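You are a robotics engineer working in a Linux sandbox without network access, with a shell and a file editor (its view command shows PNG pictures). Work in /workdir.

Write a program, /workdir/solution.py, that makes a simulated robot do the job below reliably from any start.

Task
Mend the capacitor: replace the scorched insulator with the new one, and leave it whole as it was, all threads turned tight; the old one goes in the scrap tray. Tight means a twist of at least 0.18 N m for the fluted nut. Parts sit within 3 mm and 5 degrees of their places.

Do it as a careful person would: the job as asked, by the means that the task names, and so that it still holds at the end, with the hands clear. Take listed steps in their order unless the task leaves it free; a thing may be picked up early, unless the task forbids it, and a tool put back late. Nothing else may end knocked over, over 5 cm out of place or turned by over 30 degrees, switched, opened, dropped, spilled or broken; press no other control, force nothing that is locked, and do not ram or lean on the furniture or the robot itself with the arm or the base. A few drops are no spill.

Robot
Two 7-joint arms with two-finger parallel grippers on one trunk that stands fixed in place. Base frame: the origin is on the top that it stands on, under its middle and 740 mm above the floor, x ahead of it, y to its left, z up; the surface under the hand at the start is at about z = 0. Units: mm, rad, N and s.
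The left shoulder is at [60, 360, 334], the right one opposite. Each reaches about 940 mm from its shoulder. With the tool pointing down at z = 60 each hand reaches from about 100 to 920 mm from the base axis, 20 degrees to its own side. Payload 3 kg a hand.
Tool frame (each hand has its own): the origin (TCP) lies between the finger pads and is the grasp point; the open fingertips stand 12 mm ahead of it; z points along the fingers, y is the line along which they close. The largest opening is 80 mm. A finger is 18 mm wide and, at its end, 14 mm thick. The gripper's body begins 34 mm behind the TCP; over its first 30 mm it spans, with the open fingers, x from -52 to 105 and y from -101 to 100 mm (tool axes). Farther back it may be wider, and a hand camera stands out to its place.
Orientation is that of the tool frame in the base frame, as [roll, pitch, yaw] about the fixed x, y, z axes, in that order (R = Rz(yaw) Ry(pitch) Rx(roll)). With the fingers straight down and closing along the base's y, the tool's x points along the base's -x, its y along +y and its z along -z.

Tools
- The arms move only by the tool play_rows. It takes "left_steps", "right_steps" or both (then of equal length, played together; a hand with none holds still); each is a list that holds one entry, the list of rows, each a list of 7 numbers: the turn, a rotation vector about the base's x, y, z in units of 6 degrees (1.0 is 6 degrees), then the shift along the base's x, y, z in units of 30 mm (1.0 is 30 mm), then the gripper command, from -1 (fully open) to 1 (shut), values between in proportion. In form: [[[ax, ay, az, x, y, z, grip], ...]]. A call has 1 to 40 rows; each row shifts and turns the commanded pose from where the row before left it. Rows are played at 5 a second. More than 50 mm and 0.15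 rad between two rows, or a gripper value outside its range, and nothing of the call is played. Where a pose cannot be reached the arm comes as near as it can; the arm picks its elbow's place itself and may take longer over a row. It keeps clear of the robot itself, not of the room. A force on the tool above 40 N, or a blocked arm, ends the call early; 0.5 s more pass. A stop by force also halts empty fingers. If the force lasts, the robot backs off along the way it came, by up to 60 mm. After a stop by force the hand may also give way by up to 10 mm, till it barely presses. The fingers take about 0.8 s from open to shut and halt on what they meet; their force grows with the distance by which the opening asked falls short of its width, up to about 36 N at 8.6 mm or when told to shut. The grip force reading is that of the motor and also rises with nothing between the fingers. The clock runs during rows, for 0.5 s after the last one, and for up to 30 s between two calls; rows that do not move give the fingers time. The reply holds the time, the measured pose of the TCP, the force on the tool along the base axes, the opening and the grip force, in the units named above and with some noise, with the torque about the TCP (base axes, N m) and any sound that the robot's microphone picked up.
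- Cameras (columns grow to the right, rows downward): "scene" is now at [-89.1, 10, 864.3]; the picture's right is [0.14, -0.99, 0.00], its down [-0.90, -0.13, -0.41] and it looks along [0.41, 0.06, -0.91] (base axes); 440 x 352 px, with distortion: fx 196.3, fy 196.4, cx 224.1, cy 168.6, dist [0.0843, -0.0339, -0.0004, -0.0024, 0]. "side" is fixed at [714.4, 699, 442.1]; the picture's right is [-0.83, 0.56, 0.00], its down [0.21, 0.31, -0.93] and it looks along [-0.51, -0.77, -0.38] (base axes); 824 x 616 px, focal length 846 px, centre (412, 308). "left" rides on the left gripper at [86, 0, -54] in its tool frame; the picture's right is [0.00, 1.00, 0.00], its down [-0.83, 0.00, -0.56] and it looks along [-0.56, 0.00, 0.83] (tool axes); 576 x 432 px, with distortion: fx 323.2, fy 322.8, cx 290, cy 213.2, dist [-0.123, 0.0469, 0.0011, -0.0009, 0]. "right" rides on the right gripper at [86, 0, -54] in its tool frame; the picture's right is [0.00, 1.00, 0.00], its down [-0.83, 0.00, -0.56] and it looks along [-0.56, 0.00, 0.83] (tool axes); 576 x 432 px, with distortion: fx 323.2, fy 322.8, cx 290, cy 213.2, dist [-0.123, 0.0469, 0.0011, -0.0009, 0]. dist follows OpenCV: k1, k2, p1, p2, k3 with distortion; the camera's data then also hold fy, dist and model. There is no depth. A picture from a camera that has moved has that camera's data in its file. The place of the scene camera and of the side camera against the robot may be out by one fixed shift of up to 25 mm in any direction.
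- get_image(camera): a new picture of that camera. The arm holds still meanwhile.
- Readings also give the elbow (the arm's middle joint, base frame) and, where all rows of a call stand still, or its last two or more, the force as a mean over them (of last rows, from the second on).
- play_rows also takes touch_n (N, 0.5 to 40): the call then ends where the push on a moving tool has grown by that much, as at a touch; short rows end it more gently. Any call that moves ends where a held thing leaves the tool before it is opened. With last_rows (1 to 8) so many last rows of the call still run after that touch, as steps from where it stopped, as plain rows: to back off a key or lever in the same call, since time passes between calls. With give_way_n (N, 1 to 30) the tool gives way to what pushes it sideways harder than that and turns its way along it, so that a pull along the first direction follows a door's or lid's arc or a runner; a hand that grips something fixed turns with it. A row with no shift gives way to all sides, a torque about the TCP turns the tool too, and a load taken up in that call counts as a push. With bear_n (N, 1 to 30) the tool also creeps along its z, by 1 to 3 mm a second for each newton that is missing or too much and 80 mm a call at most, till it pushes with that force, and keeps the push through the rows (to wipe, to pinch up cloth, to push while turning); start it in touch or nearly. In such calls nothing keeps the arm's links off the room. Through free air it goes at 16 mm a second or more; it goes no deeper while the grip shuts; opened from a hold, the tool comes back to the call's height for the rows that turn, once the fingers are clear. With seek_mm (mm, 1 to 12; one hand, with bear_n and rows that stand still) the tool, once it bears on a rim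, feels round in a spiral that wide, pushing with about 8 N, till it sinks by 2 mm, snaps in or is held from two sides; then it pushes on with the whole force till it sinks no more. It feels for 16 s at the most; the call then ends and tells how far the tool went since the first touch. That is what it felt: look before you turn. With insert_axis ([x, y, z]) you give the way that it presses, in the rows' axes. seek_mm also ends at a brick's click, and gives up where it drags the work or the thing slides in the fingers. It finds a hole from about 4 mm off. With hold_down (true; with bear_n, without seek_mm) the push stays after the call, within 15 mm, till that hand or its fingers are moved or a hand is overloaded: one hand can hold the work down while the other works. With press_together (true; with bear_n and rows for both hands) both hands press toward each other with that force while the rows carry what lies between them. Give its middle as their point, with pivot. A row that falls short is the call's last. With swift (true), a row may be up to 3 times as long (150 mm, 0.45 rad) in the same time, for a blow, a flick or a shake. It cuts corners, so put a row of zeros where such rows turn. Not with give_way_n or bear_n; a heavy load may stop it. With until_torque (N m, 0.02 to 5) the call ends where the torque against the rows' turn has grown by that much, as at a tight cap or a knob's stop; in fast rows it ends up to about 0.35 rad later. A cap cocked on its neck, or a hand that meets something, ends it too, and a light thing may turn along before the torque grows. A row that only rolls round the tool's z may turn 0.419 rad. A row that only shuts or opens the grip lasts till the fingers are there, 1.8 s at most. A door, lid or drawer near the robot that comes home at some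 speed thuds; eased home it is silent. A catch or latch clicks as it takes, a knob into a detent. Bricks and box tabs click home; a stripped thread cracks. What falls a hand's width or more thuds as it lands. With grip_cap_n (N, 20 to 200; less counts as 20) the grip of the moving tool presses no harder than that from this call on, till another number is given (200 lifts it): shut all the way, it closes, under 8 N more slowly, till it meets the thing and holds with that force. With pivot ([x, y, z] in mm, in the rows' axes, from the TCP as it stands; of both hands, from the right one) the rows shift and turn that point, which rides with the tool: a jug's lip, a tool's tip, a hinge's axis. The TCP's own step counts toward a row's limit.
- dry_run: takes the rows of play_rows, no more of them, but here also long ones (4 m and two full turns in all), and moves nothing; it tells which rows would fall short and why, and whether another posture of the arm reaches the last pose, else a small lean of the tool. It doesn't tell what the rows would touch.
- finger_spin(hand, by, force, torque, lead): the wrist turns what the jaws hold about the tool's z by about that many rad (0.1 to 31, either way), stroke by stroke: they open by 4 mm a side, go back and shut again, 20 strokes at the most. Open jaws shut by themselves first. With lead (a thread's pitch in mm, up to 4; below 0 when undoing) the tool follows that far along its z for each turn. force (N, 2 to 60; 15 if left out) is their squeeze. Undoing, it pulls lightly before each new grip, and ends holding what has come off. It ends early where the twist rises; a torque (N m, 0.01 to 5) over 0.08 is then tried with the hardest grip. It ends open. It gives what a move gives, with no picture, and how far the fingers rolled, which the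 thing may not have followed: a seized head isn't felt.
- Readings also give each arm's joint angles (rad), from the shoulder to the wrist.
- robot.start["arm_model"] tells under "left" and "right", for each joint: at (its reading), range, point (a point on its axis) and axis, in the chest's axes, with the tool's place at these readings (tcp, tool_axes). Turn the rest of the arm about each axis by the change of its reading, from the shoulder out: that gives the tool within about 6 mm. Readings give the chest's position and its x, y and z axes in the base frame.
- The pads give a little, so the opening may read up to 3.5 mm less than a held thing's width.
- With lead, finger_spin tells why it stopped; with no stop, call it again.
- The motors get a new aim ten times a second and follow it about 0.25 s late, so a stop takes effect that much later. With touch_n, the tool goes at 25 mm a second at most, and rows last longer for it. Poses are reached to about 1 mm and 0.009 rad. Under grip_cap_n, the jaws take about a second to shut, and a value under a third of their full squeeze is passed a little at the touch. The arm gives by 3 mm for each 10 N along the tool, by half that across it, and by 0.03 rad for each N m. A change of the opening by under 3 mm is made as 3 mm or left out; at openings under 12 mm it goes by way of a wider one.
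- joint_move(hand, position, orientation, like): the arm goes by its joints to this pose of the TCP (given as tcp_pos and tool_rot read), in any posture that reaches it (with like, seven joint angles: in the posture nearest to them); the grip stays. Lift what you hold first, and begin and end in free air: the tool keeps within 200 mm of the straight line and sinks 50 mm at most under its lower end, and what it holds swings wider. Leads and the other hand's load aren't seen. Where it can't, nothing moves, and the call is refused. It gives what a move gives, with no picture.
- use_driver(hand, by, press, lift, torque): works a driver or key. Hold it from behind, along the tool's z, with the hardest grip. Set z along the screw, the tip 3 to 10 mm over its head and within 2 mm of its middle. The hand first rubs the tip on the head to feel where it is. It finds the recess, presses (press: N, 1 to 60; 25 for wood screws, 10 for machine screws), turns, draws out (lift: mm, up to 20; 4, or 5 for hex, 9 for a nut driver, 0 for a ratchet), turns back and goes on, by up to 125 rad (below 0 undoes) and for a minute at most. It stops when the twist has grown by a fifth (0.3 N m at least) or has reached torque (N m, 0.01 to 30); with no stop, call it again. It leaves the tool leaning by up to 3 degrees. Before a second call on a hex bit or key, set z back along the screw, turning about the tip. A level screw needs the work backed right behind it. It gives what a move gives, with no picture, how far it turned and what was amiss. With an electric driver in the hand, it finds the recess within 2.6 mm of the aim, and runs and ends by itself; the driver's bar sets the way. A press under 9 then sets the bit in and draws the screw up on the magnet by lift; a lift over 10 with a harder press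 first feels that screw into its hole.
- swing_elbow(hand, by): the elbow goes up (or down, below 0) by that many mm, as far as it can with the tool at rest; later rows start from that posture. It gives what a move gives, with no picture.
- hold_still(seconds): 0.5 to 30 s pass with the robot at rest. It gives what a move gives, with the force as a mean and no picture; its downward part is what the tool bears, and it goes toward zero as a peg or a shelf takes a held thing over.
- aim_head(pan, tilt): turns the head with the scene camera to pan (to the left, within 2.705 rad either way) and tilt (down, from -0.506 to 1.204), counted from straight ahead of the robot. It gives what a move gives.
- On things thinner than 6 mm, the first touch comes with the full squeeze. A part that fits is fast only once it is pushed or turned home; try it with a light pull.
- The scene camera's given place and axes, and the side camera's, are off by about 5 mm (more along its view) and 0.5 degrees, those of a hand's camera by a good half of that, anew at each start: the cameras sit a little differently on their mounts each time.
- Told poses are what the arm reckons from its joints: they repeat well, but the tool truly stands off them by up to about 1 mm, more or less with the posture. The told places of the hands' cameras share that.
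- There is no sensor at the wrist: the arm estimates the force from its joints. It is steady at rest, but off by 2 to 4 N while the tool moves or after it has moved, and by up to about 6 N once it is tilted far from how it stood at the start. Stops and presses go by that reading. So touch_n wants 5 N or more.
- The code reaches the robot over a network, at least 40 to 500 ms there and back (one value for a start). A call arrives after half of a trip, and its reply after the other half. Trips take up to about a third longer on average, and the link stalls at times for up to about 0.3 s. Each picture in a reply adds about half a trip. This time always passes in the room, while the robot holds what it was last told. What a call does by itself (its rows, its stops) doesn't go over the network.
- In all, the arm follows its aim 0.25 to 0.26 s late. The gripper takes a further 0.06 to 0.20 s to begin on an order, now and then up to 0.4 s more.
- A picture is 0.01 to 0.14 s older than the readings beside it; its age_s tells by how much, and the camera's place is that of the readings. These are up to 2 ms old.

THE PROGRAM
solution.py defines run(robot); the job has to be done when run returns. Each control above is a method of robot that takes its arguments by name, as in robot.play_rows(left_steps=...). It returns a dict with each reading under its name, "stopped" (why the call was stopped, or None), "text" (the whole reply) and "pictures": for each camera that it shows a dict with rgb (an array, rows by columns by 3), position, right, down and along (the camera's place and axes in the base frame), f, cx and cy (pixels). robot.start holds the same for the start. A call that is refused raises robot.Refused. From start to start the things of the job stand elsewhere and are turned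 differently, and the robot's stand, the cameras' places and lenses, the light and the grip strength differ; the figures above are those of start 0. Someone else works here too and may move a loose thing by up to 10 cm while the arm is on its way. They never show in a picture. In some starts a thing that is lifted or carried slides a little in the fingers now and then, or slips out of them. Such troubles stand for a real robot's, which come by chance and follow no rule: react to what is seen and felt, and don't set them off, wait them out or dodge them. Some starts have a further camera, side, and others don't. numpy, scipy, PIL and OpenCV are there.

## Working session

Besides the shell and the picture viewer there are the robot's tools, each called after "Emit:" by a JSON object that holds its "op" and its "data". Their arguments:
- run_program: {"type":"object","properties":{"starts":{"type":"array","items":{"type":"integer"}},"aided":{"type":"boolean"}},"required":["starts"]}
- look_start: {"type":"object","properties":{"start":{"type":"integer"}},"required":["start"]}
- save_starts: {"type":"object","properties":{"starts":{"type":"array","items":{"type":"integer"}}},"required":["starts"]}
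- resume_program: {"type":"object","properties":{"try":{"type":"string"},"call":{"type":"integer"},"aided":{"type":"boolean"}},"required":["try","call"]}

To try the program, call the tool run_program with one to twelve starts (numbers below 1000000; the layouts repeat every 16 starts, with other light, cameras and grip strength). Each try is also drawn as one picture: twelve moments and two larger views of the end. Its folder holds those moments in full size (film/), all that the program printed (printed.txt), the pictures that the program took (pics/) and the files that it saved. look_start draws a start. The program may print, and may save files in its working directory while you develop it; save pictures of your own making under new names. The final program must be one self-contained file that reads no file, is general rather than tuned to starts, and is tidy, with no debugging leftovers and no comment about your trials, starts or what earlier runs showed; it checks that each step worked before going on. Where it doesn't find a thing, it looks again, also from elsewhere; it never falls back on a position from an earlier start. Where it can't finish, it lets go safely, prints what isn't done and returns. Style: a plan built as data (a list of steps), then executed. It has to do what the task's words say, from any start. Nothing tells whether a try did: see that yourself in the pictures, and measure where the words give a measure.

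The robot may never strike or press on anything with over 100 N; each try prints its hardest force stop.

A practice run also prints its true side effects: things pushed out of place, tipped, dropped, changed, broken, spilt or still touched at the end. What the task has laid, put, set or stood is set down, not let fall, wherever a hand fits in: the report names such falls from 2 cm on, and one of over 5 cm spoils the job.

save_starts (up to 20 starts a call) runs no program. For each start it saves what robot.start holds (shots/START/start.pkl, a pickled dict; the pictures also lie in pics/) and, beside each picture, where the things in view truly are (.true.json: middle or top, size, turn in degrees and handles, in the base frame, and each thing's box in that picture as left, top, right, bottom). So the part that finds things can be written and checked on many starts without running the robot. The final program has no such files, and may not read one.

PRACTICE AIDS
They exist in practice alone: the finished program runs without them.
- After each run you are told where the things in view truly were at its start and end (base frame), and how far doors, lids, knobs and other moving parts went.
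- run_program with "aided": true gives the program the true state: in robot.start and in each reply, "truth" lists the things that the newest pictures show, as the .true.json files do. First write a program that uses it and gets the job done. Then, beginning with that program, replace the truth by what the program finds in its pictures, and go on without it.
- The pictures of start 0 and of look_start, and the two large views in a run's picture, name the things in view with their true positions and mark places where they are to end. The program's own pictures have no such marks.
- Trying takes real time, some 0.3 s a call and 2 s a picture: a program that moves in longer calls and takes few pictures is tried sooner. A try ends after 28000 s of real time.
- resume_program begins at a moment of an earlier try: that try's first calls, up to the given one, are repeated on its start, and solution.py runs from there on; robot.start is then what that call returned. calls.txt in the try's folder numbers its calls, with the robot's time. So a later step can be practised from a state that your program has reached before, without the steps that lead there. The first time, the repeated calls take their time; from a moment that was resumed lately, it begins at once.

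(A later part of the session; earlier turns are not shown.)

```bash
cd /workdir; cat src/c_bench.py
```

```text
# ---------------------------------------------------------------- the bench

XS, YS = np.arange(-40.0, 800, 4), np.arange(-560.0, 640, 4)
CELLS = lattice(XS, YS).reshape(len(XS), len(YS), 2)
OUTLOOKS = ((400, 60, -0.6), (480, -40, 0.1), (330, -60, 1.5), (250, 220, 1.9))   # spot on the table, hand's yaw
UNKNOWN_HEIGHT = 30   # how high anything may stand that the program doesn't know of
TOO_AWKWARD = 200.0   # the cost from which a place is a last resort
BEYOND_DOUBT = 0.68   # the support from which a thing that is seen where it was needs no further search


def cell_values(values, points):
    i, j = (np.clip(np.rint((points[..., k] - t[0]) / 4).astype(int), 0, len(t) - 1) for k, t in enumerate((XS, YS)))
    return values[i, j]


def seen_from(pose, xy):
    """Points of the table in the frame of the pose."""
    return (xy[..., :2] - pose[:2]) @ frame(pose * TURN)[:2, :2]


def gap_to(thing, xy):
    """How far these points of the table lie outside the thing's footprint; below 0 inside it."""
    return (np.abs(seen_from(thing.pose, xy)) - np.array([thing.kind.length, thing.kind.width]) / 2).max(-1)


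def relief(pose, kind, solids, margin):
    """A map of how high the solids of a thing at this pose stand, each widened by the margin."""
    heights = np.full(CELLS.shape[:2], -np.inf)
    near = np.abs(CELLS - pose[:2]).max(-1) < 0.6 * kind.length + 2 * margin + 30
    local = seen_from(pose, CELLS[near])
    tops = np.max([solid.heights(local, margin) for solid in bodies(solids)], 0)
    heights[near] = pose[2] + tops + local @ frame(pose)[2, :2]
    return heights


def wound_ways(pose, step):
    """The pose, turned about its own z by all whole steps that the wrist could follow."""
    turns = step * np.arange(-math.ceil(8 / step), math.ceil(8 / step) + 1)
    return compose(pose + (wrap(pose[3]) - pose[3]) * TURN, pose_at(yaw=turns))


class Bench:
    """What is where, how to see it, and how to get about among it. The right arm does all the work."""

    def __init__(self, robot):
        self.robot = robot
        self.arm, self.idle_arm = Arm(robot, "right"), Arm(robot, "left")
        self.arm.pillars = pillars_about(self.idle_arm)
        self.leaflet = Thing("leaflet", LEAFLET)
        self.capacitor = Thing("capacitor", CHASSIS)
        self.tray = Thing("scrap tray", TRAY)
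        self.things = {thing.name: thing for thing in (
            self.leaflet, self.capacitor, self.tray,
            Thing("new insulator", NEW_INSULATOR, seat=(0, 48)),
            Thing("scorched insulator", OLD_INSULATOR, seat=(0, 48), mounted=True),
            Thing("terminal plate", TERMINAL_PLATE, seat=(0, 53), mounted=True),
            Thing("clamp bridge", BRIDGE, seat=(0, 59), mounted=True),
            Thing("first nut", NUT, seat=(STUDS[0], 69), mounted=True),
            Thing("second nut", NUT, seat=(STUDS[1], 69), mounted=True))}
        self.bare = None   # a map of the bare table
        self.work_yaw = 0.0   # the hand's yaw for the work at the capacitor
        self.twist = 0.0   # turns the hand a little for each new go, so that it sees things from elsewhere
        self.dead_ends = []   # places that the hand has failed to get to in this step

    # what is where

    def mounted(self):
        return [thing for thing in self.things.values() if thing.mounted]

    def standing(self):
        """The things that are known to lie about by themselves."""
        return [thing for thing in self.things.values()
                if thing.pose is not None and not thing.mounted and thing is not self.arm.load]

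    def seat_of(self, part, chassis=None):
        return compose(self.capacitor.pose if chassis is None else chassis, pose_at(part.seat[0], 0, part.seat[1]))

    def pose_of(self, thing):
        return self.seat_of(thing) + pose_at(z=thing.lift, pitch=thing.tilt) if thing.mounted else thing.pose

    def shape(self, thing):
        solids = list(thing.kind.solids)
        for part in self.mounted() if thing is self.capacitor else ():
            z = part.seat[1] + part.lift
            solids += [replace(solid, x=solid.x + part.seat[0], bottom=solid.bottom + z, top=solid.top + z)
                       for solid in bodies(part.kind.solids)]
        return solids

    def levels(self, thing, xy, reach):
        """The heights at which the thing could lie within reach of xy."""
        levels = [REST_HEIGHT, 0.0] if thing.kind is NEW_INSULATOR else [0.0]
        for other, level in ((self.tray, TRAY_FLOOR), (self.capacitor, BASE_TOP)):
            if thing.seat and thing.pose is not None and other.pose is not None and gap_to(other, xy) < reach:
                levels.append(level)
        return levels

    def resting_pose(self, thing):
        """The thing's pose at the height of what it lies on, if that is known, or of a plate's lower long edge."""
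        pose = self.pose_of(thing)
        if thing.seat and thing.kind.grip.play:
            pose = (pose - abs(math.sin(pose[5])) * thing.kind.width / 2 * UP) * [1, 1, 1, 1, 1, 0]
        level = min(self.levels(thing, pose, 0), key=lambda z: abs(z - pose[2]))
        near_enough = 2.5 if thing.fell else 6 + 2 * self.arm.doubt
        return at_height(pose, level) if abs(level - pose[2]) < near_enough else pose

    def heights(self, margin, without=()):
        """A map of how high the things stand, each widened by the margin."""
        heights = np.full(CELLS.shape[:2], -np.inf)
        for thing in self.standing():
            if all(thing.name != other.name for other in without):
                heights = np.maximum(heights, relief(thing.pose, thing.kind, self.shape(thing), margin))
        return heights

    def doubtful(self, points):
        """Which of the points lie low over a spot that is neither bare table nor taken by a known thing."""
        return cell_values(~self.bare & np.isinf(self.heights(4)), points) & (points[..., 2] < 10)

    def floor(self, places, points, margin, without=(), ground=-6.0):
        """For each place the height under which these points of the hand, or the forearm, would meet something."""
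        points = np.concatenate([spread_out(places, points), spread_out(self.arm.flanges(places), FOREARM)], -2)
        heights = np.maximum(self.heights(margin, without), ground)
        return places[..., 2] + (cell_values(heights, points) - points[..., 2]).max(-1)

    def safe_level(self, places):
        """For each place the height at which the hand and its load pass well over everything."""
        return self.floor(places, self.arm.underside(), 15, ground=UNKNOWN_HEIGHT) + 15

    def tried_in_vain(self, places):
        """A cost for each place that is like one that the hand has failed to get to."""
        return TOO_AWKWARD * sum(mismatch(places * (1 - UP), place * (1 - UP)) < 35 for place in self.dead_ends)

    def awkwardness(self, places, points, without=(), rise=100.0):
        """A cost for how near the hand comes to the robot and to things at these places; infinite where it can't go."""
        clearance = self.arm.clearance(places, rise)
        costs = np.where(clearance > 3, 1.5 * np.maximum(25 - clearance, 0), np.inf) + self.tried_in_vain(places)
        for margin, cost in ((3, np.inf), (8, 60), (16, 20)):
            able = np.flatnonzero(np.isfinite(costs))
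            costs[able[self.floor(places[able], points, margin, without) > places[able, 2] + 1.5]] += cost
        return costs

    # getting about

    def route(self, goal, *then):
        """A path over everything to above the goal that the arm can follow, and on to the places then; or None."""
        arm, ways = self.arm, self.arm.ways_to(goal)
        levels, apart = self.safe_level(ways), distance(ways[:, :, None], ways[:, None])
        ways[..., 2] = np.maximum(ways[..., 2], (levels[:, None] - np.maximum(apart - 100, 0)).max(-1))
        end = at_height(goal, max(goal[2], levels[0, -1]))
        ways = np.array([[(arm.goal + way[0]) / 2, *way, end] for way in ways])
        costs = ways[..., 2].mean(1) + 2 * np.arange(len(ways)) + np.maximum(8 - arm.clearance(ways), 0).sum(1)
        for way in ways[[*costs.argsort()[:3], -1]]:
            trial = [way[0], *way[1:-2:2], *way[-2:], *then]
            if arm.rows_in_reach(trial) == len(trial):
                return way[1:]
        return None

    def rise(self, z):
        """Go straight up to z, feeling the way out from among things."""
        arm = self.arm
        clear = min(z, self.floor(arm.goal, arm.underside(), 3, ground=17) + 3)
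        if clear > arm.goal[2] + 1 and arm.feel(clear, force=12) and arm.feel(clear, pace=2, force=12):
            raise Setback("the hand was held back on its way up")
        if z > arm.goal[2] + 1:
            arm.follow(at_height(arm.goal, z), pace=20)

    def come_clear(self):
        self.rise(self.safe_level(self.arm.goal))

    @contextmanager
    def trying(self, place):
        """Note the place as a dead end, if the way there ends in a setback other than a slip."""
        load = self.arm.load
        try:
            yield
        except Setback:
            if self.arm.load is load:
                self.dead_ends.append(place)
            raise

    def travel(self, goal):
        """Go over everything to the goal, or as near above it as things allow."""
        arm, path = self.arm, self.route(goal)
        if path is None:
            raise Setback("the hand has no way past the rest of the robot")
        self.rise(path[0, 2])
        with self.trying(goal):
            arm.follow(*path)
        if arm.goal[2] > self.floor(arm.goal, arm.underside(), 30, ground=0) + 35:
            arm.straighten()

    def choose(self, places, costs, purpose):
        """The cheapest of the places that the arm can get to."""
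        costs = costs + 4 * np.abs(places[:, 3] - self.arm.goal[3])
        for _ in range(6):
            if not np.isfinite(costs).any():
                break
            best = places[costs.argmin()]
            if self.route(best + 30 * UP, best) is not None:
                return best
            costs[mismatch(places, best) < 22] = np.inf
        raise Setback(f"the hand has no way to {purpose}")

    # seeing

    def look_at(self, spot, z, yaw, ahead=25.0, aside=0.0):
        """Take a picture with the spot about that far ahead of the hand and to either side of it."""
        arm = self.arm
        x, y, yaws = lattice(ahead + np.arange(-30, 121, 15), np.arange(-165, 166, 15),
                             yaw + np.arange(-40, 41) * math.pi / 16).T
        places = compose(pose_at(*spot[:2], z, yaws), pose_at(-x, -y))
        costs = (np.abs(x - ahead) + 1.5 * np.abs(np.abs(y) - aside) + 70 * np.abs(wrap(yaws - yaw))
                 + 0.05 * distance(places, arm.goal) + np.where(arm.clearance(places) > 12, 0, np.inf))
        places, costs = places[costs.argsort()[:4000]], np.sort(costs)[:4000]
        costs += 3 * np.maximum(self.safe_level(places) - z, 0) + self.tried_in_vain(places)
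        self.travel(self.choose(places, costs, "look from"))
        return arm.look()

    def hidden_by(self, view, things):
        """The view with these things in the way."""
        return view.screened_by([(inverse(view.hand) @ frame(self.pose_of(thing)), bodies(self.shape(thing)))
                                 for thing in things])

    def seen_past(self, view, thing):
        """The view with all that may hide the thing: fingers, load, leaflet and capacitor."""
        if self.arm.load:
            view = view.screened_by([(frame(self.arm.hold), bodies(self.arm.load.kind.solids))])
        return self.hidden_by(view, [other for other in (self.leaflet, self.capacitor)
                                     if other is not thing and other in self.standing()])

    def believable(self, thing, pose):
        """Whether the thing would lie on something at this pose, and not where something else is."""
        for other in [self.leaflet] if thing.fell else [self.leaflet, self.capacitor]:
            if other is not thing and other.pose is not None and gap_to(other, pose) < 8 and thing is not self.leaflet:
                return False
        twins = [self.pose_of(other) for other in self.standing() + self.mounted()
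                 if other is not thing and other.kind.solids == thing.kind.solids and self.capacitor.pose is not None]
        borne = np.abs(np.subtract(self.levels(thing, pose, 0), pose[2])).min() < 6 + 2 * self.arm.doubt
        return (borne or thing.fell) and all(np.linalg.norm(pose[:3] - twin[:3]) > 12 for twin in twins)

    def candidates(self, thing, views, reach):
        """Fits (support, pose) of the thing in the views: where it was, else round about there."""
        last, kind, solids, spread = thing.pose, thing.kind, self.shape(thing), leeway(thing.kind, self.arm.doubt)
        starts = []
        if last is not None and not thing.lost:
            support, pose = fit(views, solids, on_table, last, spread)
            if support > BEYOND_DOUBT:
                yield support, pose
            starts = [last + pose_at(*shift) for shift in kind.grain * lattice((-1, 0, 1), (-1, 0, 1))]
        middle = last * LEVEL if last is not None and reach < 300 else pose_at(350, 50, 0, -math.pi / 2)
        for level in self.levels(thing, middle, reach):
            starts += likely_poses(views, kind, at_height(middle, level), reach, partial(self.believable, thing))
        yield from best_fits(views, solids, on_table, starts, spread)

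    def recognise(self, thing, views, reach=130.0):
        """Look for the thing in the views, within reach of where it was last. Returns whether it was found."""
        kind, last, views = thing.kind, thing.pose, [self.seen_past(view, thing) for view in views]
        for support, pose in self.candidates(thing, views, reach):
            as_known = last is not None and not thing.lost and distance(pose, last) < 15
            if (support > kind.sure * (0.6 if len(views) == len(OUTLOOKS) else 1.0)
                    and self.believable(thing, pose) and (as_known or has_hue(views, kind, pose))):
                if last is not None and kind.period:
                    pose = compose(pose, kind.period * round((last[3] - pose[3]) / kind.period) * TURN)
                thing.pose, thing.lost = pose, False
                if thing is self.capacitor and self.arm.doubt < 2:
                    self.pinpoint_studs(views)
                return True
        return False

    def pinpoint_studs(self, views):
        """Refine the capacitor's pose from its chassis alone, as the parts have some play on the studs."""
        views = [self.hidden_by(view, self.mounted()) for view in views]
        support, pose = fit(views, CHASSIS.solids, on_table, self.capacitor.pose, pose_at(1, 1, 0.5, 0.01), (3, 2, 2))
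        if support > 0.45:
            self.capacitor.pose = pose

    def survey(self, *things):
        """Look over the whole table, each time from a little elsewhere, for the things and for bare table."""
        outlooks = sorted(OUTLOOKS, key=lambda outlook: outlook[2], reverse=bool(self.arm.goal[3] > 0.8))
        views = [self.look_at((x, y), 400, yaw + self.twist, ahead=110) for x, y, yaw in outlooks]
        missing = [thing.name for thing in things if not self.recognise(thing, views, reach=420)]
        if missing:
            raise Setback("not found: " + ", ".join(missing))
        beside = [spread_out(thing.pose, thing.kind.border[:, :2] + 30 * thing.kind.border[:, 2:4])
                  for thing in self.standing() if thing is not self.leaflet]
        borne = np.vstack([spread_out(thing.pose, footprint(thing.kind, 40)[:, :2]) for thing in self.standing()]
                          + [self.idle_arm.shoulder[:2] + 60, self.arm.shoulder[:2] - 60])
        amid = ((CELLS > borne.min(0)) & (CELLS < borne.max(0))).all(-1)
        self.bare = amid & bare_table([self.seen_past(view, None) for view in views], XS, YS, np.vstack(beside))

    def hunt(self, thing):
        """Look for a thing that isn't where it was: from higher up, from other sides, then all over."""
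        aside, yaw = 120.0 if self.arm.load else 0.0, self.arm.goal[3] + self.twist
        for turn in (0.0, 2.1, -2.1):
            if self.recognise(thing, [self.look_at(thing.pose, 260, yaw + turn, ahead=50, aside=aside)], reach=200):
                return
        self.survey(thing)

    def fallen_pose(self, part, views):
        """The pose of a part that may lie at any height and slant round about where it was last; None if unseen."""
        kind, middle, views = part.kind, part.pose * LEVEL, [self.seen_past(view, part) for view in views]
        slants = pose_at(0, 0, 0, 0, *lattice((-0.15, 0, 0.15), (-0.3, 0, 0.3)).T) if kind.period else np.zeros((1, 6))
        searches, starts = [(kind, 0), (kind, 14), (kind, 28)], []
        if gap_to(self.tray, middle) < 100:
            searches.append((replace(kind, tint=np.negative(TRAY.tint)), TRAY_FLOOR))
        if gap_to(self.capacitor, middle) < 100:
            searches += [(kind, 50), (kind, 70), (kind, 90)]
            starts = [self.seat_of(part) + slant + lift * UP for lift in (0, 6, 12, 18) for slant in slants
                      if not slant[5]]
        for looks, level in searches:
            starts += likely_poses(views, looks, at_height(middle, level), 170, partial(self.believable, part))
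        spread = leeway(kind, 1.0) + 4 * UP + slants[-1] / 3
        fits = best_fits(views, kind.solids, on_table, starts, spread)
        starts = [pose * LEVEL + slant + rise * UP for _, pose in fits[:3] for slant in slants for rise in (0, 6)]
        fits += best_fits(views, kind.solids, on_table, starts, spread)
        if kind.grip.play:
            upended = pose_at(0, ticks(-kind.width, kind.width, 5), kind.width / 2, 0, 0, math.pi / 2)
            starts = [start for _, pose in fits[:3] for start in compose(at_height(pose * LEVEL, 0.0), upended)]
            fits += best_fits(views, kind.solids, on_table, starts, spread)
        for support, pose in sorted(fits, key=lambda found: distance(found[1], middle) / 1000 - found[0]):
            heights = spread_out(pose, footprint(kind))[:, 2]
            if (support > kind.sure and heights.min() > -5 and self.believable(part, pose)
                    and has_hue(views, kind, pose)):
                return pose if np.ptp(heights) > 4 else pose * LEVEL
        return None

    def track_down(self, part):
        """Find a part that has fallen: back on the studs, or anywhere else."""
        dropped_at, yaw, pose = part.pose, self.arm.goal[3] + self.twist, None
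        for widely in (False, True):
            if widely:
                self.survey(part)
            views = [self.look_at(part.pose, 220, yaw + turn, ahead=45) for turn in (0.0, 2.1, -2.1)]
            if gap_to(self.capacitor, part.pose) < 100:
                self.recognise(self.capacitor, views)
            pose = self.fallen_pose(part, views)
            part.pose, part.lost = dropped_at if pose is None else pose, pose is None
            if not part.lost:
                return self.note_if_mounted(part)
        raise Setback(f"the {part.name} has fallen and is not to be seen")

    def note_if_mounted(self, part):
        """Note whether a part that has fallen is on the studs, and how. A nut may even be in its thread."""
        seat, is_nut = self.seat_of(part), part.kind is NUT
        turn = wrap(part.pose[3] - seat[3], math.pi) * (not is_nut)
        lift, pitch = part.pose[2] - seat[2], part.pose[4] * math.cos(part.pose[3] - seat[3])
        if distance(part.pose, seat) < 3.5 and abs(turn) < 0.06 and -4 < lift < STUD_TOP - seat[2] - 2:
            part.mounted, part.lift, part.tilt = True, max(lift, 0.0), pitch
            part.fell = not is_nut or lift > THREAD_LENGTH - 2

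    def miss(self, part):
        """Note that a part is not on its seat after all."""
        part.pose, part.mounted, part.lost, part.fell = self.seat_of(part), False, True, True
        raise Setback(f"the {part.name} is not to be seen on its seat")

    def sight(self, thing, view):
        """Update the thing's pose from the view. Returns whether it was about where it was thought to be."""
        before = thing.pose
        if not self.recognise(thing, [view]):
            self.hunt(thing)
            return False
        return mismatch(at_height(thing.pose, before[2]), before) < 22

    def calibrate(self, thing):
        """Find how the hand's camera truly sits, from pictures of one thing from all sides."""
        arm, views, poses, first_yaw = self.arm, [], [], self.arm.goal[3] + self.twist
        for z, turn in ((260, 0.0), (180, 1.5), (150, 3.0), (180, -1.5), (140, 0.0)):
            view = self.look_at(thing.pose, z, first_yaw + turn, ahead=35)
            if self.sight(thing, view):
                views.append(self.seen_past(view, thing))
                poses.append(thing.pose)
            elif poses and distance(thing.pose, poses[-1]) > 25:
                views, poses = [], []
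        if len(views) < 4:
            raise Setback(f"too few good pictures of the {thing.name} to calibrate the camera")
        equations = [np.hstack([-np.eye(3)[:, :2], view.hand[:3, :3]]) for view in views] + [0.05 * np.eye(5)[2:]]
        sides = [-pose[:3] for pose in poses] + [np.zeros(3)]
        x, y, *shift = np.linalg.lstsq(np.vstack(equations), np.concatenate(sides), rcond=None)[0]
        support, found = fit(views, self.shape(thing),
                             lambda p, view: inverse(view.hand @ frame(p[6:]) @ arm.mount) @ frame(p[:6]),
                             np.append(pose_at(x, y, 0, poses[-1][3]), pose_at(*shift)),
                             np.append(pose_at(3, 3, 0, 0.03), pose_at(3, 3, 3, 0.006, 0.006, 0.006)), (6, 4, 3, 2, 2))
        if support < 0.65:
            raise Setback("the pictures for the camera's calibration do not agree")
        arm.mount, arm.doubt, thing.pose = frame(found[6:]) @ arm.mount, 1.0, found[:6]

    def check_hold(self, view):
        """Measure how the load sits in the fingers. Returns whether the picture shows that clearly."""
        arm, kind = self.arm, self.arm.load.kind
        spread = pose_at(3, 0.7, 2, 0.02, 0.04, 0.01) if kind.period else pose_at(0.1, 0.7, 3, 0, 0.01)
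        support, hold = fit([view], kind.solids, in_hand, arm.hold, spread)
        if support < 0.7:
            xs, zs = ticks(-18, 18, 3) if kind.grip.play else (-3, 0, 3), ticks(-15, 9, 3)
            slides = lattice(xs, zs, (-0.2, -0.1, -0.05, 0, 0.05, 0.1, 0.2) if kind.period else [0])
            starts = [arm.hold + pose_at(x, 0, z, 0, pitch) for x, z, pitch in slides]
            support, hold = max((support, hold), best_fits([view], kind.solids, in_hand, starts, spread)[0],
                                key=lambda found: found[0])
        if support > kind.sure:
            arm.hold = hold
        return support > kind.sure

    def in_place(self, part, view):
        """Whether the view shows the part on its seat."""
        seat = self.seat_of(part)
        view = self.hidden_by(view, [other for other in self.mounted() if other.seat[1] > part.seat[1]])
        support, pose = fit([view], part.kind.solids, on_table, seat, pose_at(1, 1, 0, 0.01))
        return support > 0.4 and mismatch(pose, seat) < 3.2
```

```bash
cd /workdir; cat src/d_handling.py
```

```text
# ---------------------------------------------------------------- handling

LEANS = (0.0, -0.2, 0.25, 0.5)   # how the hand may lean about the line along which its jaws close
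LOWEST_OVER_STUD = STUD_TOP - 32   # for the TCP, where the gripper's body is over a stud


def on_edge(thing):
    return not thing.mounted and abs(math.sin(thing.pose[5])) > 0.6


class Handling(Bench):
    """Picking parts up, setting them down and turning nuts."""

    # picking up

    def overhangs(self, thing):
        """Whether the fingers can reach down past the thing's underside."""
        return self.resting_pose(thing)[2] > BASE_TOP and not thing.fell

    def grasps(self, thing):
        """The places at which the hand could take the thing, and how awkward each is."""
        grip, pose = thing.kind.grip, self.resting_pose(thing)
        free = bool(thing.seat) and not thing.mounted
        play = grip.play or 5 * (free and thing.kind is NUT)
        slide, lean = lattice(ticks(-play, play, 5), LEANS if free else [0]).T
        height = grip.height - grip.spare * self.overhangs(thing) + tip_depth(lean) - tip_depth(0)
        ways = wound_ways(pose, math.pi if grip.play else 0.05)
        places = compose(ways[:, None], pose_at(slide, 0, height, 0, lean)).reshape(-1, 6)
        costs = np.tile((3 if grip.play else 20) * np.abs(slide) + 60 * (lean != 0) + 200 * np.abs(lean), len(ways))
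        costs += 25 * np.abs(np.sin(places[:, 3] - pose[3])) * bool(thing.kind.period)
        costs += math.inf if on_edge(thing) else 0.0
        costs += TOO_AWKWARD * self.doubtful(spread_out(places, fingertips(grip.opening))).any(-1)
        own = (thing, self.capacitor) if thing.mounted else (thing,)
        points = np.vstack([hand_underside(grip.opening), fingertips(grip.width - 10)])
        return places, costs + self.awkwardness(places, points, own)

    def home_in(self, thing, grasp):
        """Come down over the grasp, correcting it from pictures. Returns it, or None if the thing has moved."""
        arm, offset = self.arm, relative(self.resting_pose(thing), grasp)
        self.come_clear()
        arm.set_jaws(thing.kind.grip.opening)
        self.travel(grasp + 95 * UP)
        for above in (95, 40):
            if arm.goal[2] > grasp[2] + above + 1:
                with self.trying(grasp):
                    arm.follow(at_height(grasp, arm.goal[2]))
                    if arm.feel(grasp[2] + above) and arm.feel(grasp[2] + above, pace=2):
                        raise Setback(f"the hand met something above the {thing.name}")
            if not self.sight(self.capacitor if thing.mounted else thing, arm.look()):
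                return None
            grasp = compose(self.resting_pose(thing), offset)
        return grasp

    def approach(self, thing, grasps=None):
        """Bring the open fingers round the thing."""
        arm, grasps = self.arm, grasps or self.grasps
        for _ in range(5):
            if not np.isfinite(grasps(thing)[1]).any():
                self.hunt(self.capacitor if thing.mounted else thing)
            grasp = self.home_in(thing, self.choose(*grasps(thing), f"grip the {thing.name}"))
            if grasp is None:
                continue
            with self.trying(grasp):
                arm.settle(grasp + 40 * UP)
                arm.feel(grasp[2] + 6)
                for _ in range(2):
                    if not arm.feel(grasp[2], pace=2) or arm.goal[2] < grasp[2] + 2:
                        return
                raise Setback(f"the fingers met something on their way round the {thing.name}")
        raise Setback(f"the {thing.name} was not where the pictures had shown it")

    def slides(self, part):
        """Shifts that nothing bars for a part on the table, and how awkward it is to get it there and take it."""
        pose, heights = part.pose, self.heights(2, [part])
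        underside = spread_out(pose, footprint(part.kind, -5))
        ways = 2 if on_edge(part) else 4 if part.kind.period else 12
        for angle in pose[3] + math.pi / 2 + np.arange(ways) * 2 * math.pi / ways:
            shifts = pose_at(*np.outer(heading(angle), np.arange(5, 205, 5)))
            swept = underside + shifts[:, None, :3]
            under = cell_values(heights, swept).max(1)
            toil = np.cumsum(1 + 20 * self.doubtful(swept).mean(1))
            for k in np.flatnonzero(np.maximum.accumulate(under) < underside[:, 2].max() + 6)[3::4]:
                there = pose + shifts[k] if under[k] > 0 else at_height(pose * LEVEL + shifts[k], 0.0)
                cost = self.grasps(replace(part, pose=there))[1].min()
                yield shifts[k], cost + toil[k]
                if cost < 20:
                    break

    def push_places(self, part, shift):
        """The places from which the shut fingers could push the part by the shift, and how awkward each is.

        A part that stands on its edge is pushed high up, so that it lies down.
        """
        way = pose_at(*part.pose[:2], 0, math.atan2(shift[1], shift[0]))
        underside = spread_out(part.pose, footprint(part.kind))
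        ahead = seen_from(way, underside)[:, 0]
        rim = underside[ahead < ahead.min() + 3, 2].mean() + 0.55 * part.kind.solids[0].top
        asides = (-12, 0, 12) if part.kind.period else (-4, 0, 4)
        aside, turn, lean = lattice(asides, np.arange(-24, 25) * math.pi / 8, LEANS).T
        places = compose(way, pose_at(ahead.min() - 22, aside, 0, turn, lean))
        paths = np.linspace(places, places + 1.1 * shift, 12, axis=1)
        places[:, 2] = self.floor(paths, hand_underside(0), 4, [part], ground=(rim - 1) * on_edge(part)).max(1)
        costs = 2 * np.abs(aside) + 60 * np.abs(np.sin(2 * turn)) + 100 * np.abs(lean) + 3 * places[:, 2]
        costs += 100 * self.doubtful(spread_out(places, fingertips(0))).any(-1)
        costs += sum(self.awkwardness(end, hand_underside(0), [part]) for end in (places, places + shift)) / 2
        return places, np.where(places[:, 2] - tip_depth(lean) < rim, costs, np.inf)

    def nudge(self, part):
        """Push a part that is hard to take toward where that is easier. Returns False if there is no call for it."""
        arm, present = self.arm, self.grasps(part)[1].min()
        if present < TOO_AWKWARD or part.mounted or spread_out(part.pose, footprint(part.kind))[:, 2].min() > 18:
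            return False
        options = [(cost + self.push_places(part, shift)[1].min() / 2, shift) for shift, cost in self.slides(part)
                   if cost < present]
        cost, shift = min(options, key=lambda option: option[0], default=(math.inf, None))
        if not cost < present:
            return False
        place = self.choose(*self.push_places(part, shift), f"push the {part.name} free")
        self.come_clear()
        arm.set_jaws(0.0)
        self.travel(place + 30 * UP)
        arm.settle(place + 25 * UP)
        if arm.bear_down(place[2] - 1):
            arm.ease_off()
        shift = shift * min(1 + 10 / np.linalg.norm(shift), 110 / np.linalg.norm(shift))
        start = arm.goal
        part.lost = part.fell = True
        arm.push(shift)
        part.pose = part.pose + (arm.goal - start) * [1, 1, 0, 0, 0, 0]
        self.come_clear()
        arm.set_jaws(80.0)
        self.track_down(part)
        return True

    def pick(self, part):
        arm = self.arm
        for _ in range(4):
            if not self.nudge(part):
                break
        self.approach(part)
        if part.kind.grip.spare and not self.overhangs(part):
            arm.touch_down(arm.goal[2])
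            arm.ease_off()
        arm.shut_on(part)
        self.lift_off(part)

    def lift_off(self, part):
        """Lift the gripped part clear of the studs or of what it lay on."""
        arm, was_mounted, low = self.arm, part.mounted, self.arm.goal[2]
        part.pose = self.resting_pose(part)
        arm.take_up(part)
        if was_mounted and part.tilt:
            arm.play(paced([arm.goal, arm.places_for(compose(arm.goal, arm.hold) * LEVEL)], 2, 0.02))
        part.tilt = 0.0
        clear = low + (self.capacitor.pose[2] + STUD_TOP + 10 - part.pose[2] if was_mounted else 25)
        if arm.feel(clear, pace=4, force=12):
            arm.feel(arm.goal[2] - 3, pace=2)
            if arm.feel(clear, pace=2, force=14):
                arm.feel(low, pace=2)
                arm.let_go()
                part.mounted = was_mounted
                raise Setback(f"the {part.name} would not come away")
        part.lift = 0.0

    def sits_well(self):
        """Whether the load is held level, by its middle and deep enough."""
        kind, clear = self.arm.load.kind, self.check_hold(self.arm.look())
        x, _, z, _, pitch, roll = self.arm.hold
        return (clear and abs(x) < (36 if kind.grip.play else 4) and max(abs(pitch), abs(roll)) < 0.07
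                and max(2 - kind.height, -24) < z + tip_depth(0) < 14)

    def fetch(self, part):
        """Get the part into the hand, level and by its middle, if need be by way of the table."""
        for _ in range(4):
            lay_aslant = abs(self.pose_of(part)[5]) > 0.1 and part.fell
            if not self.arm.load:
                self.pick(part)
            if self.sits_well() and not lay_aslant:
                return
            self.lay_aside(part)
        raise Setback(f"the {part.name} would not sit well in the fingers")

    # setting down

    def berths(self, part):
        """The poses on bare table at which the hand can lay and take the part, and how awkward each is."""
        def jaws(kind):
            return Box(22, kind.grip.opening + 28, 0, 1)

        kind, free = part.kind, self.bare & np.isinf(self.heights(6, [part]))
        for other in self.things.values():
            if other is not part and other.berth is not None:
                free &= np.isinf(relief(other.berth, other.kind, [*other.kind.solids, jaws(other.kind)], 4))
        room = cv2.distanceTransform(free.astype(np.uint8), cv2.DIST_L2, 5) * 4
        x, y = CELLS[::3, ::3][room[::3, ::3] > kind.width / 2 + 6].T
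        yaws = self.arm.azimuth(pose_at(x, y)) + np.arange(-4, 12)[:, None] * math.pi / 8
        poses = pose_at(x, y, 0, yaws).reshape(-1, 6)
        needed = np.vstack([footprint(kind), lattice((-11, 11), np.array([-0.5, 0.5]) * jaws(kind).width, [0])])
        elbow_room = cell_values(room, spread_out(poses, needed)).min(-1)
        poses, elbow_room = poses[elbow_room > 5], elbow_room[elbow_room > 5]
        clearance = self.arm.clearance(poses + kind.grip.height * UP, rise=110)
        costs = (0.15 * distance(poses, self.capacitor.pose) + 3 * np.abs(poses[:, 3] - self.work_yaw)
                 + 2 * np.maximum(24 - elbow_room, 0) + 0.6 * np.maximum(80 - clearance, 0)
                 + 0.6 * np.maximum(150 - gap_to(self.leaflet, poses), 0))
        poses, costs = poses[costs.argsort()[:1500]], np.sort(costs)[:1500]
        return poses, costs + self.awkwardness(poses + kind.grip.height * UP, hand_underside(kind.grip.opening), [part])

    def set_down(self, place, level, rise=1.8, gap=14.0):
        """Lower the load at the place onto the level, and let go. Returns False if it met something else."""
        arm, part = self.arm, self.arm.load
        self.travel(place + 30 * UP)
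        self.check_hold(arm.look())
        if arm.touch_down(arm.lowered_to(level, place)[2]) > 5:
            return False
        arm.ease_off(rise)
        arm.let_go(gap)
        part.pose[2] = level
        self.rise(arm.goal[2] + 40)
        return True

    def lay_aside(self, part):
        """Set the held part down on bare table, where the hand can take it again."""
        arm = self.arm
        for _ in range(4):
            poses, costs = self.berths(part)
            places = arm.lowered_to(0.0, arm.places_for(poses + math.pi * round(arm.hold[3] / math.pi) * TURN))
            place = self.choose(places, costs + self.awkwardness(places, arm.underside()), f"lay the {part.name} aside")
            if self.set_down(place, 0.0):
                part.berth = part.pose
                return
            self.bare &= distance(CELLS, place) > part.kind.length / 2 + 30
        raise Setback(f"the {part.name} met something wherever it was to be laid")

    def aim_at(self, thing, options):
        """Choose among the places that options() offers at the thing, after a look at it from beside the load."""
        purpose = f"bring the {self.arm.load.name} to the {thing.name}"
        for _ in range(4):
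            if not np.isfinite(options()[1]).any():
                self.hunt(thing)
            if self.sight(thing, self.look_at(thing.pose, 150, self.choose(*options(), purpose)[3], aside=105)):
                return self.choose(*options(), purpose)
        raise Setback(f"the {thing.name} was not where the pictures had shown it")

    def tray_places(self):
        """The places at which the hand could lay its load into the tray, and how awkward each is."""
        arm, ways, slides = self.arm, wound_ways(self.tray.pose, math.pi), ticks(-22, 22, 4)
        places = arm.lowered_to(TRAY_FLOOR, arm.places_for(compose(ways[:, None], pose_at(slides)).reshape(-1, 6)))
        return places, np.tile(np.abs(slides), len(ways)) + self.awkwardness(places, arm.underside(), [self.tray])

    def seat_places(self):
        """The places at which the hand could seat its load, and how awkward each is."""
        arm, period = self.arm, self.arm.load.kind.period
        seats = wound_ways(self.seat_of(arm.load), period or 0.05)
        places, reversed_ = arm.places_for(seats), np.abs(wrap(seats[:, 3] - self.capacitor.pose[3])) * bool(period)
        return places, 12 * reversed_ + self.awkwardness(places, arm.underside(), [self.capacitor], rise=60)

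    def lower_onto_studs(self, part):
        """Thread the held part onto the studs and lower it as far as it goes."""
        arm, is_nut = self.arm, part.kind is NUT
        turn = compose(self.aim_at(self.capacitor, self.seat_places), arm.hold)[3] - self.capacitor.pose[3]

        def over_seat(height):
            return arm.places_for(self.seat_of(part) + height * UP + turn * TURN)

        studs = STUD_TOP - part.seat[1]
        self.travel(over_seat(studs + 15))
        view = arm.look()
        if not self.check_hold(view):
            raise Setback(f"the {part.name} has shifted in the fingers")
        if is_nut and not self.sight(self.capacitor, view):
            raise Setback("the capacitor has moved")
        arm.settle(over_seat(studs + 7))
        if arm.bear_down(over_seat(studs - 8)[2]) and arm.place[2] > over_seat(studs - 5)[2]:
            arm.seek()
        if arm.place[2] > over_seat(studs - 5)[2]:
            raise Setback(f"the {part.name} did not find the studs")
        rest = over_seat((THREAD_LENGTH + 1) * is_nut)[2]
        if abs(arm.hold[0]) > 18 and rest < LOWEST_OVER_STUD:
            rest = LOWEST_OVER_STUD
            arm.bear_down(rest)
        else:
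            arm.touch_down(rest)
        if arm.place[2] > rest + 4:
            raise Setback(f"the {part.name} stuck {arm.place[2] - rest:.0f} mm above its seat")

    # nuts

    def sweeps(self, nut, chassis=None, margin=0.0):
        """The unbroken runs of places through which the hand can roll on the nut."""
        places = wound_ways(self.seat_of(nut, chassis) + NUT.grip.height * UP, 0.05)
        able = self.arm.clearance(places, rise=10) > margin
        able &= self.floor(places, hand_underside(NUT.grip.opening), 10, [self.capacitor]) < places[:, 2]
        return [places[first:last] for first, last in np.flatnonzero(np.diff([0, *able, 0])).reshape(-1, 2)]

    def turning_grasps(self, nut):
        """Like the grasps, but the more awkward the less the hand can roll from there."""
        places, costs = self.grasps(nut)
        span = np.zeros(len(places))
        for run in self.sweeps(nut):
            span[(places[:, 3] > run[0, 3] - 0.01) & (places[:, 3] < run[-1, 3] + 0.01)] = np.ptp(run[:, 3])
        return places, costs + 100 / (span + 0.1)

    def stroke_range(self, nut):
        """With the fingers round the nut: the least and the most yaw that the hand can roll to."""
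        arm, ends = self.arm, []
        run = min(self.sweeps(nut), key=lambda run: np.abs(run[:, 3] - arm.goal[3]).min(), default=[arm.goal])
        for end in (run[0][3], run[-1][3]):
            way = np.linspace(arm.goal, pose_at(*arm.goal[:3], end), 38)
            ends.append(way[max(arm.rows_in_reach(way) - 1, 0), 3])
        spare = 0.1 + 0.05 * (ends[1] - ends[0])
        low, high = ends[0] + spare, ends[1] - spare
        if high - low < 0.4:
            raise Setback(f"the hand has no room to turn the {nut.name}")
        return low, min(high, low + 4.4)

    def measure_lift(self, nut):
        """With the open fingers round the nut: see how far above its seat it stands."""
        view, capacitor = self.arm.look(), self.capacitor
        support, pose = fit([view], self.shape(capacitor), on_table, capacitor.pose, pose_at(2, 2, 0.5, 0.02))
        if support < 0.35 or distance(pose, capacitor.pose) > 5:
            raise Setback("the capacitor has moved")
        capacitor.pose = pose
        self.pinpoint_studs([view])
        seat = self.seat_of(nut)
        view = view.screened_by([(inverse(view.hand) @ frame(seat), [Peg(2.9, 0, STUD_TOP - nut.seat[1])])])
        starts = [seat + lift * UP for lift in (nut.lift, 0, 2, 4, 6, 8)]
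        support, pose = best_fits([view], NUT.solids, on_table, starts, pose_at(0.05, 0.05, 2))[0]
        if support < 0.35:
            self.miss(nut)
        nut.lift = float(np.clip(pose[2] - seat[2], 0, THREAD_LENGTH + 1))

    def reach_round(self, nut, yaw):
        """Roll the open fingers about the nut to the yaw, and centre them on it."""
        self.arm.roll(yaw)
        self.arm.settle(pose_at(*self.pose_of(nut)[:3], yaw) + NUT.grip.height * UP, within=0.8)

    def stroke(self, nut, start, end, press=0.0):
        """Grip the nut at the yaw start and turn it to end, following its thread."""
        arm = self.arm
        self.reach_round(nut, start)
        arm.shut_on(nut)
        lift = float(np.clip(nut.lift + (end - start) * PITCH / (2 * math.pi), 0, THREAD_LENGTH + 0.5))
        if press:
            arm.play([arm.goal - press * UP])
        arm.roll(end, np.clip(lift - nut.lift, -0.2 * abs(end - start), 0.2 * abs(end - start)))
        nut.lift = lift

    def unscrew(self, nut):
        """Turn the nut off its stud and lift it away."""
        arm = self.arm
        self.approach(nut, self.turning_grasps)
        low, high = self.stroke_range(nut)
        self.measure_lift(nut)
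        unseen = 0.0
        for _ in range(math.ceil(20 * math.pi / (high - low))):
            self.stroke(nut, low, high)
            if nut.lift > THREAD_LENGTH - 1:
                place, z = arm.goal, arm.place[2]
                if not arm.feel(place[2] + 6, pace=1, force=6.5) and arm.place[2] > z + 4:
                    nut.lift += arm.place[2] - z
                    return self.lift_off(nut)
                arm.play(paced([arm.goal, place], 2, 1))
            arm.set_jaws(NUT.grip.opening - 2)
            unseen += high - low
            if unseen > 8:
                unseen = 0.0
                self.measure_lift(nut)
        raise Setback(f"the {nut.name} did not come off its stud")

    def run_down(self, nut, low, high):
        """With the fingers round the nut: turn it down its thread till it is nearly home."""
        for _ in range(12):
            self.measure_lift(nut)
            if nut.lift < 0.8:
                return
            turn = min((nut.lift - 0.4) / PITCH * 2 * math.pi, 2 * 4.4)
            strokes = math.ceil(turn / (high - low) - 0.01)
            for _ in range(strokes):
                self.stroke(nut, high, high - turn / strokes, press=1.0 if nut.lift > THREAD_LENGTH - 1.5 else 0.0)
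                self.arm.set_jaws(NUT.grip.opening - 2)
        raise Setback(f"the {nut.name} did not run down its thread")
```

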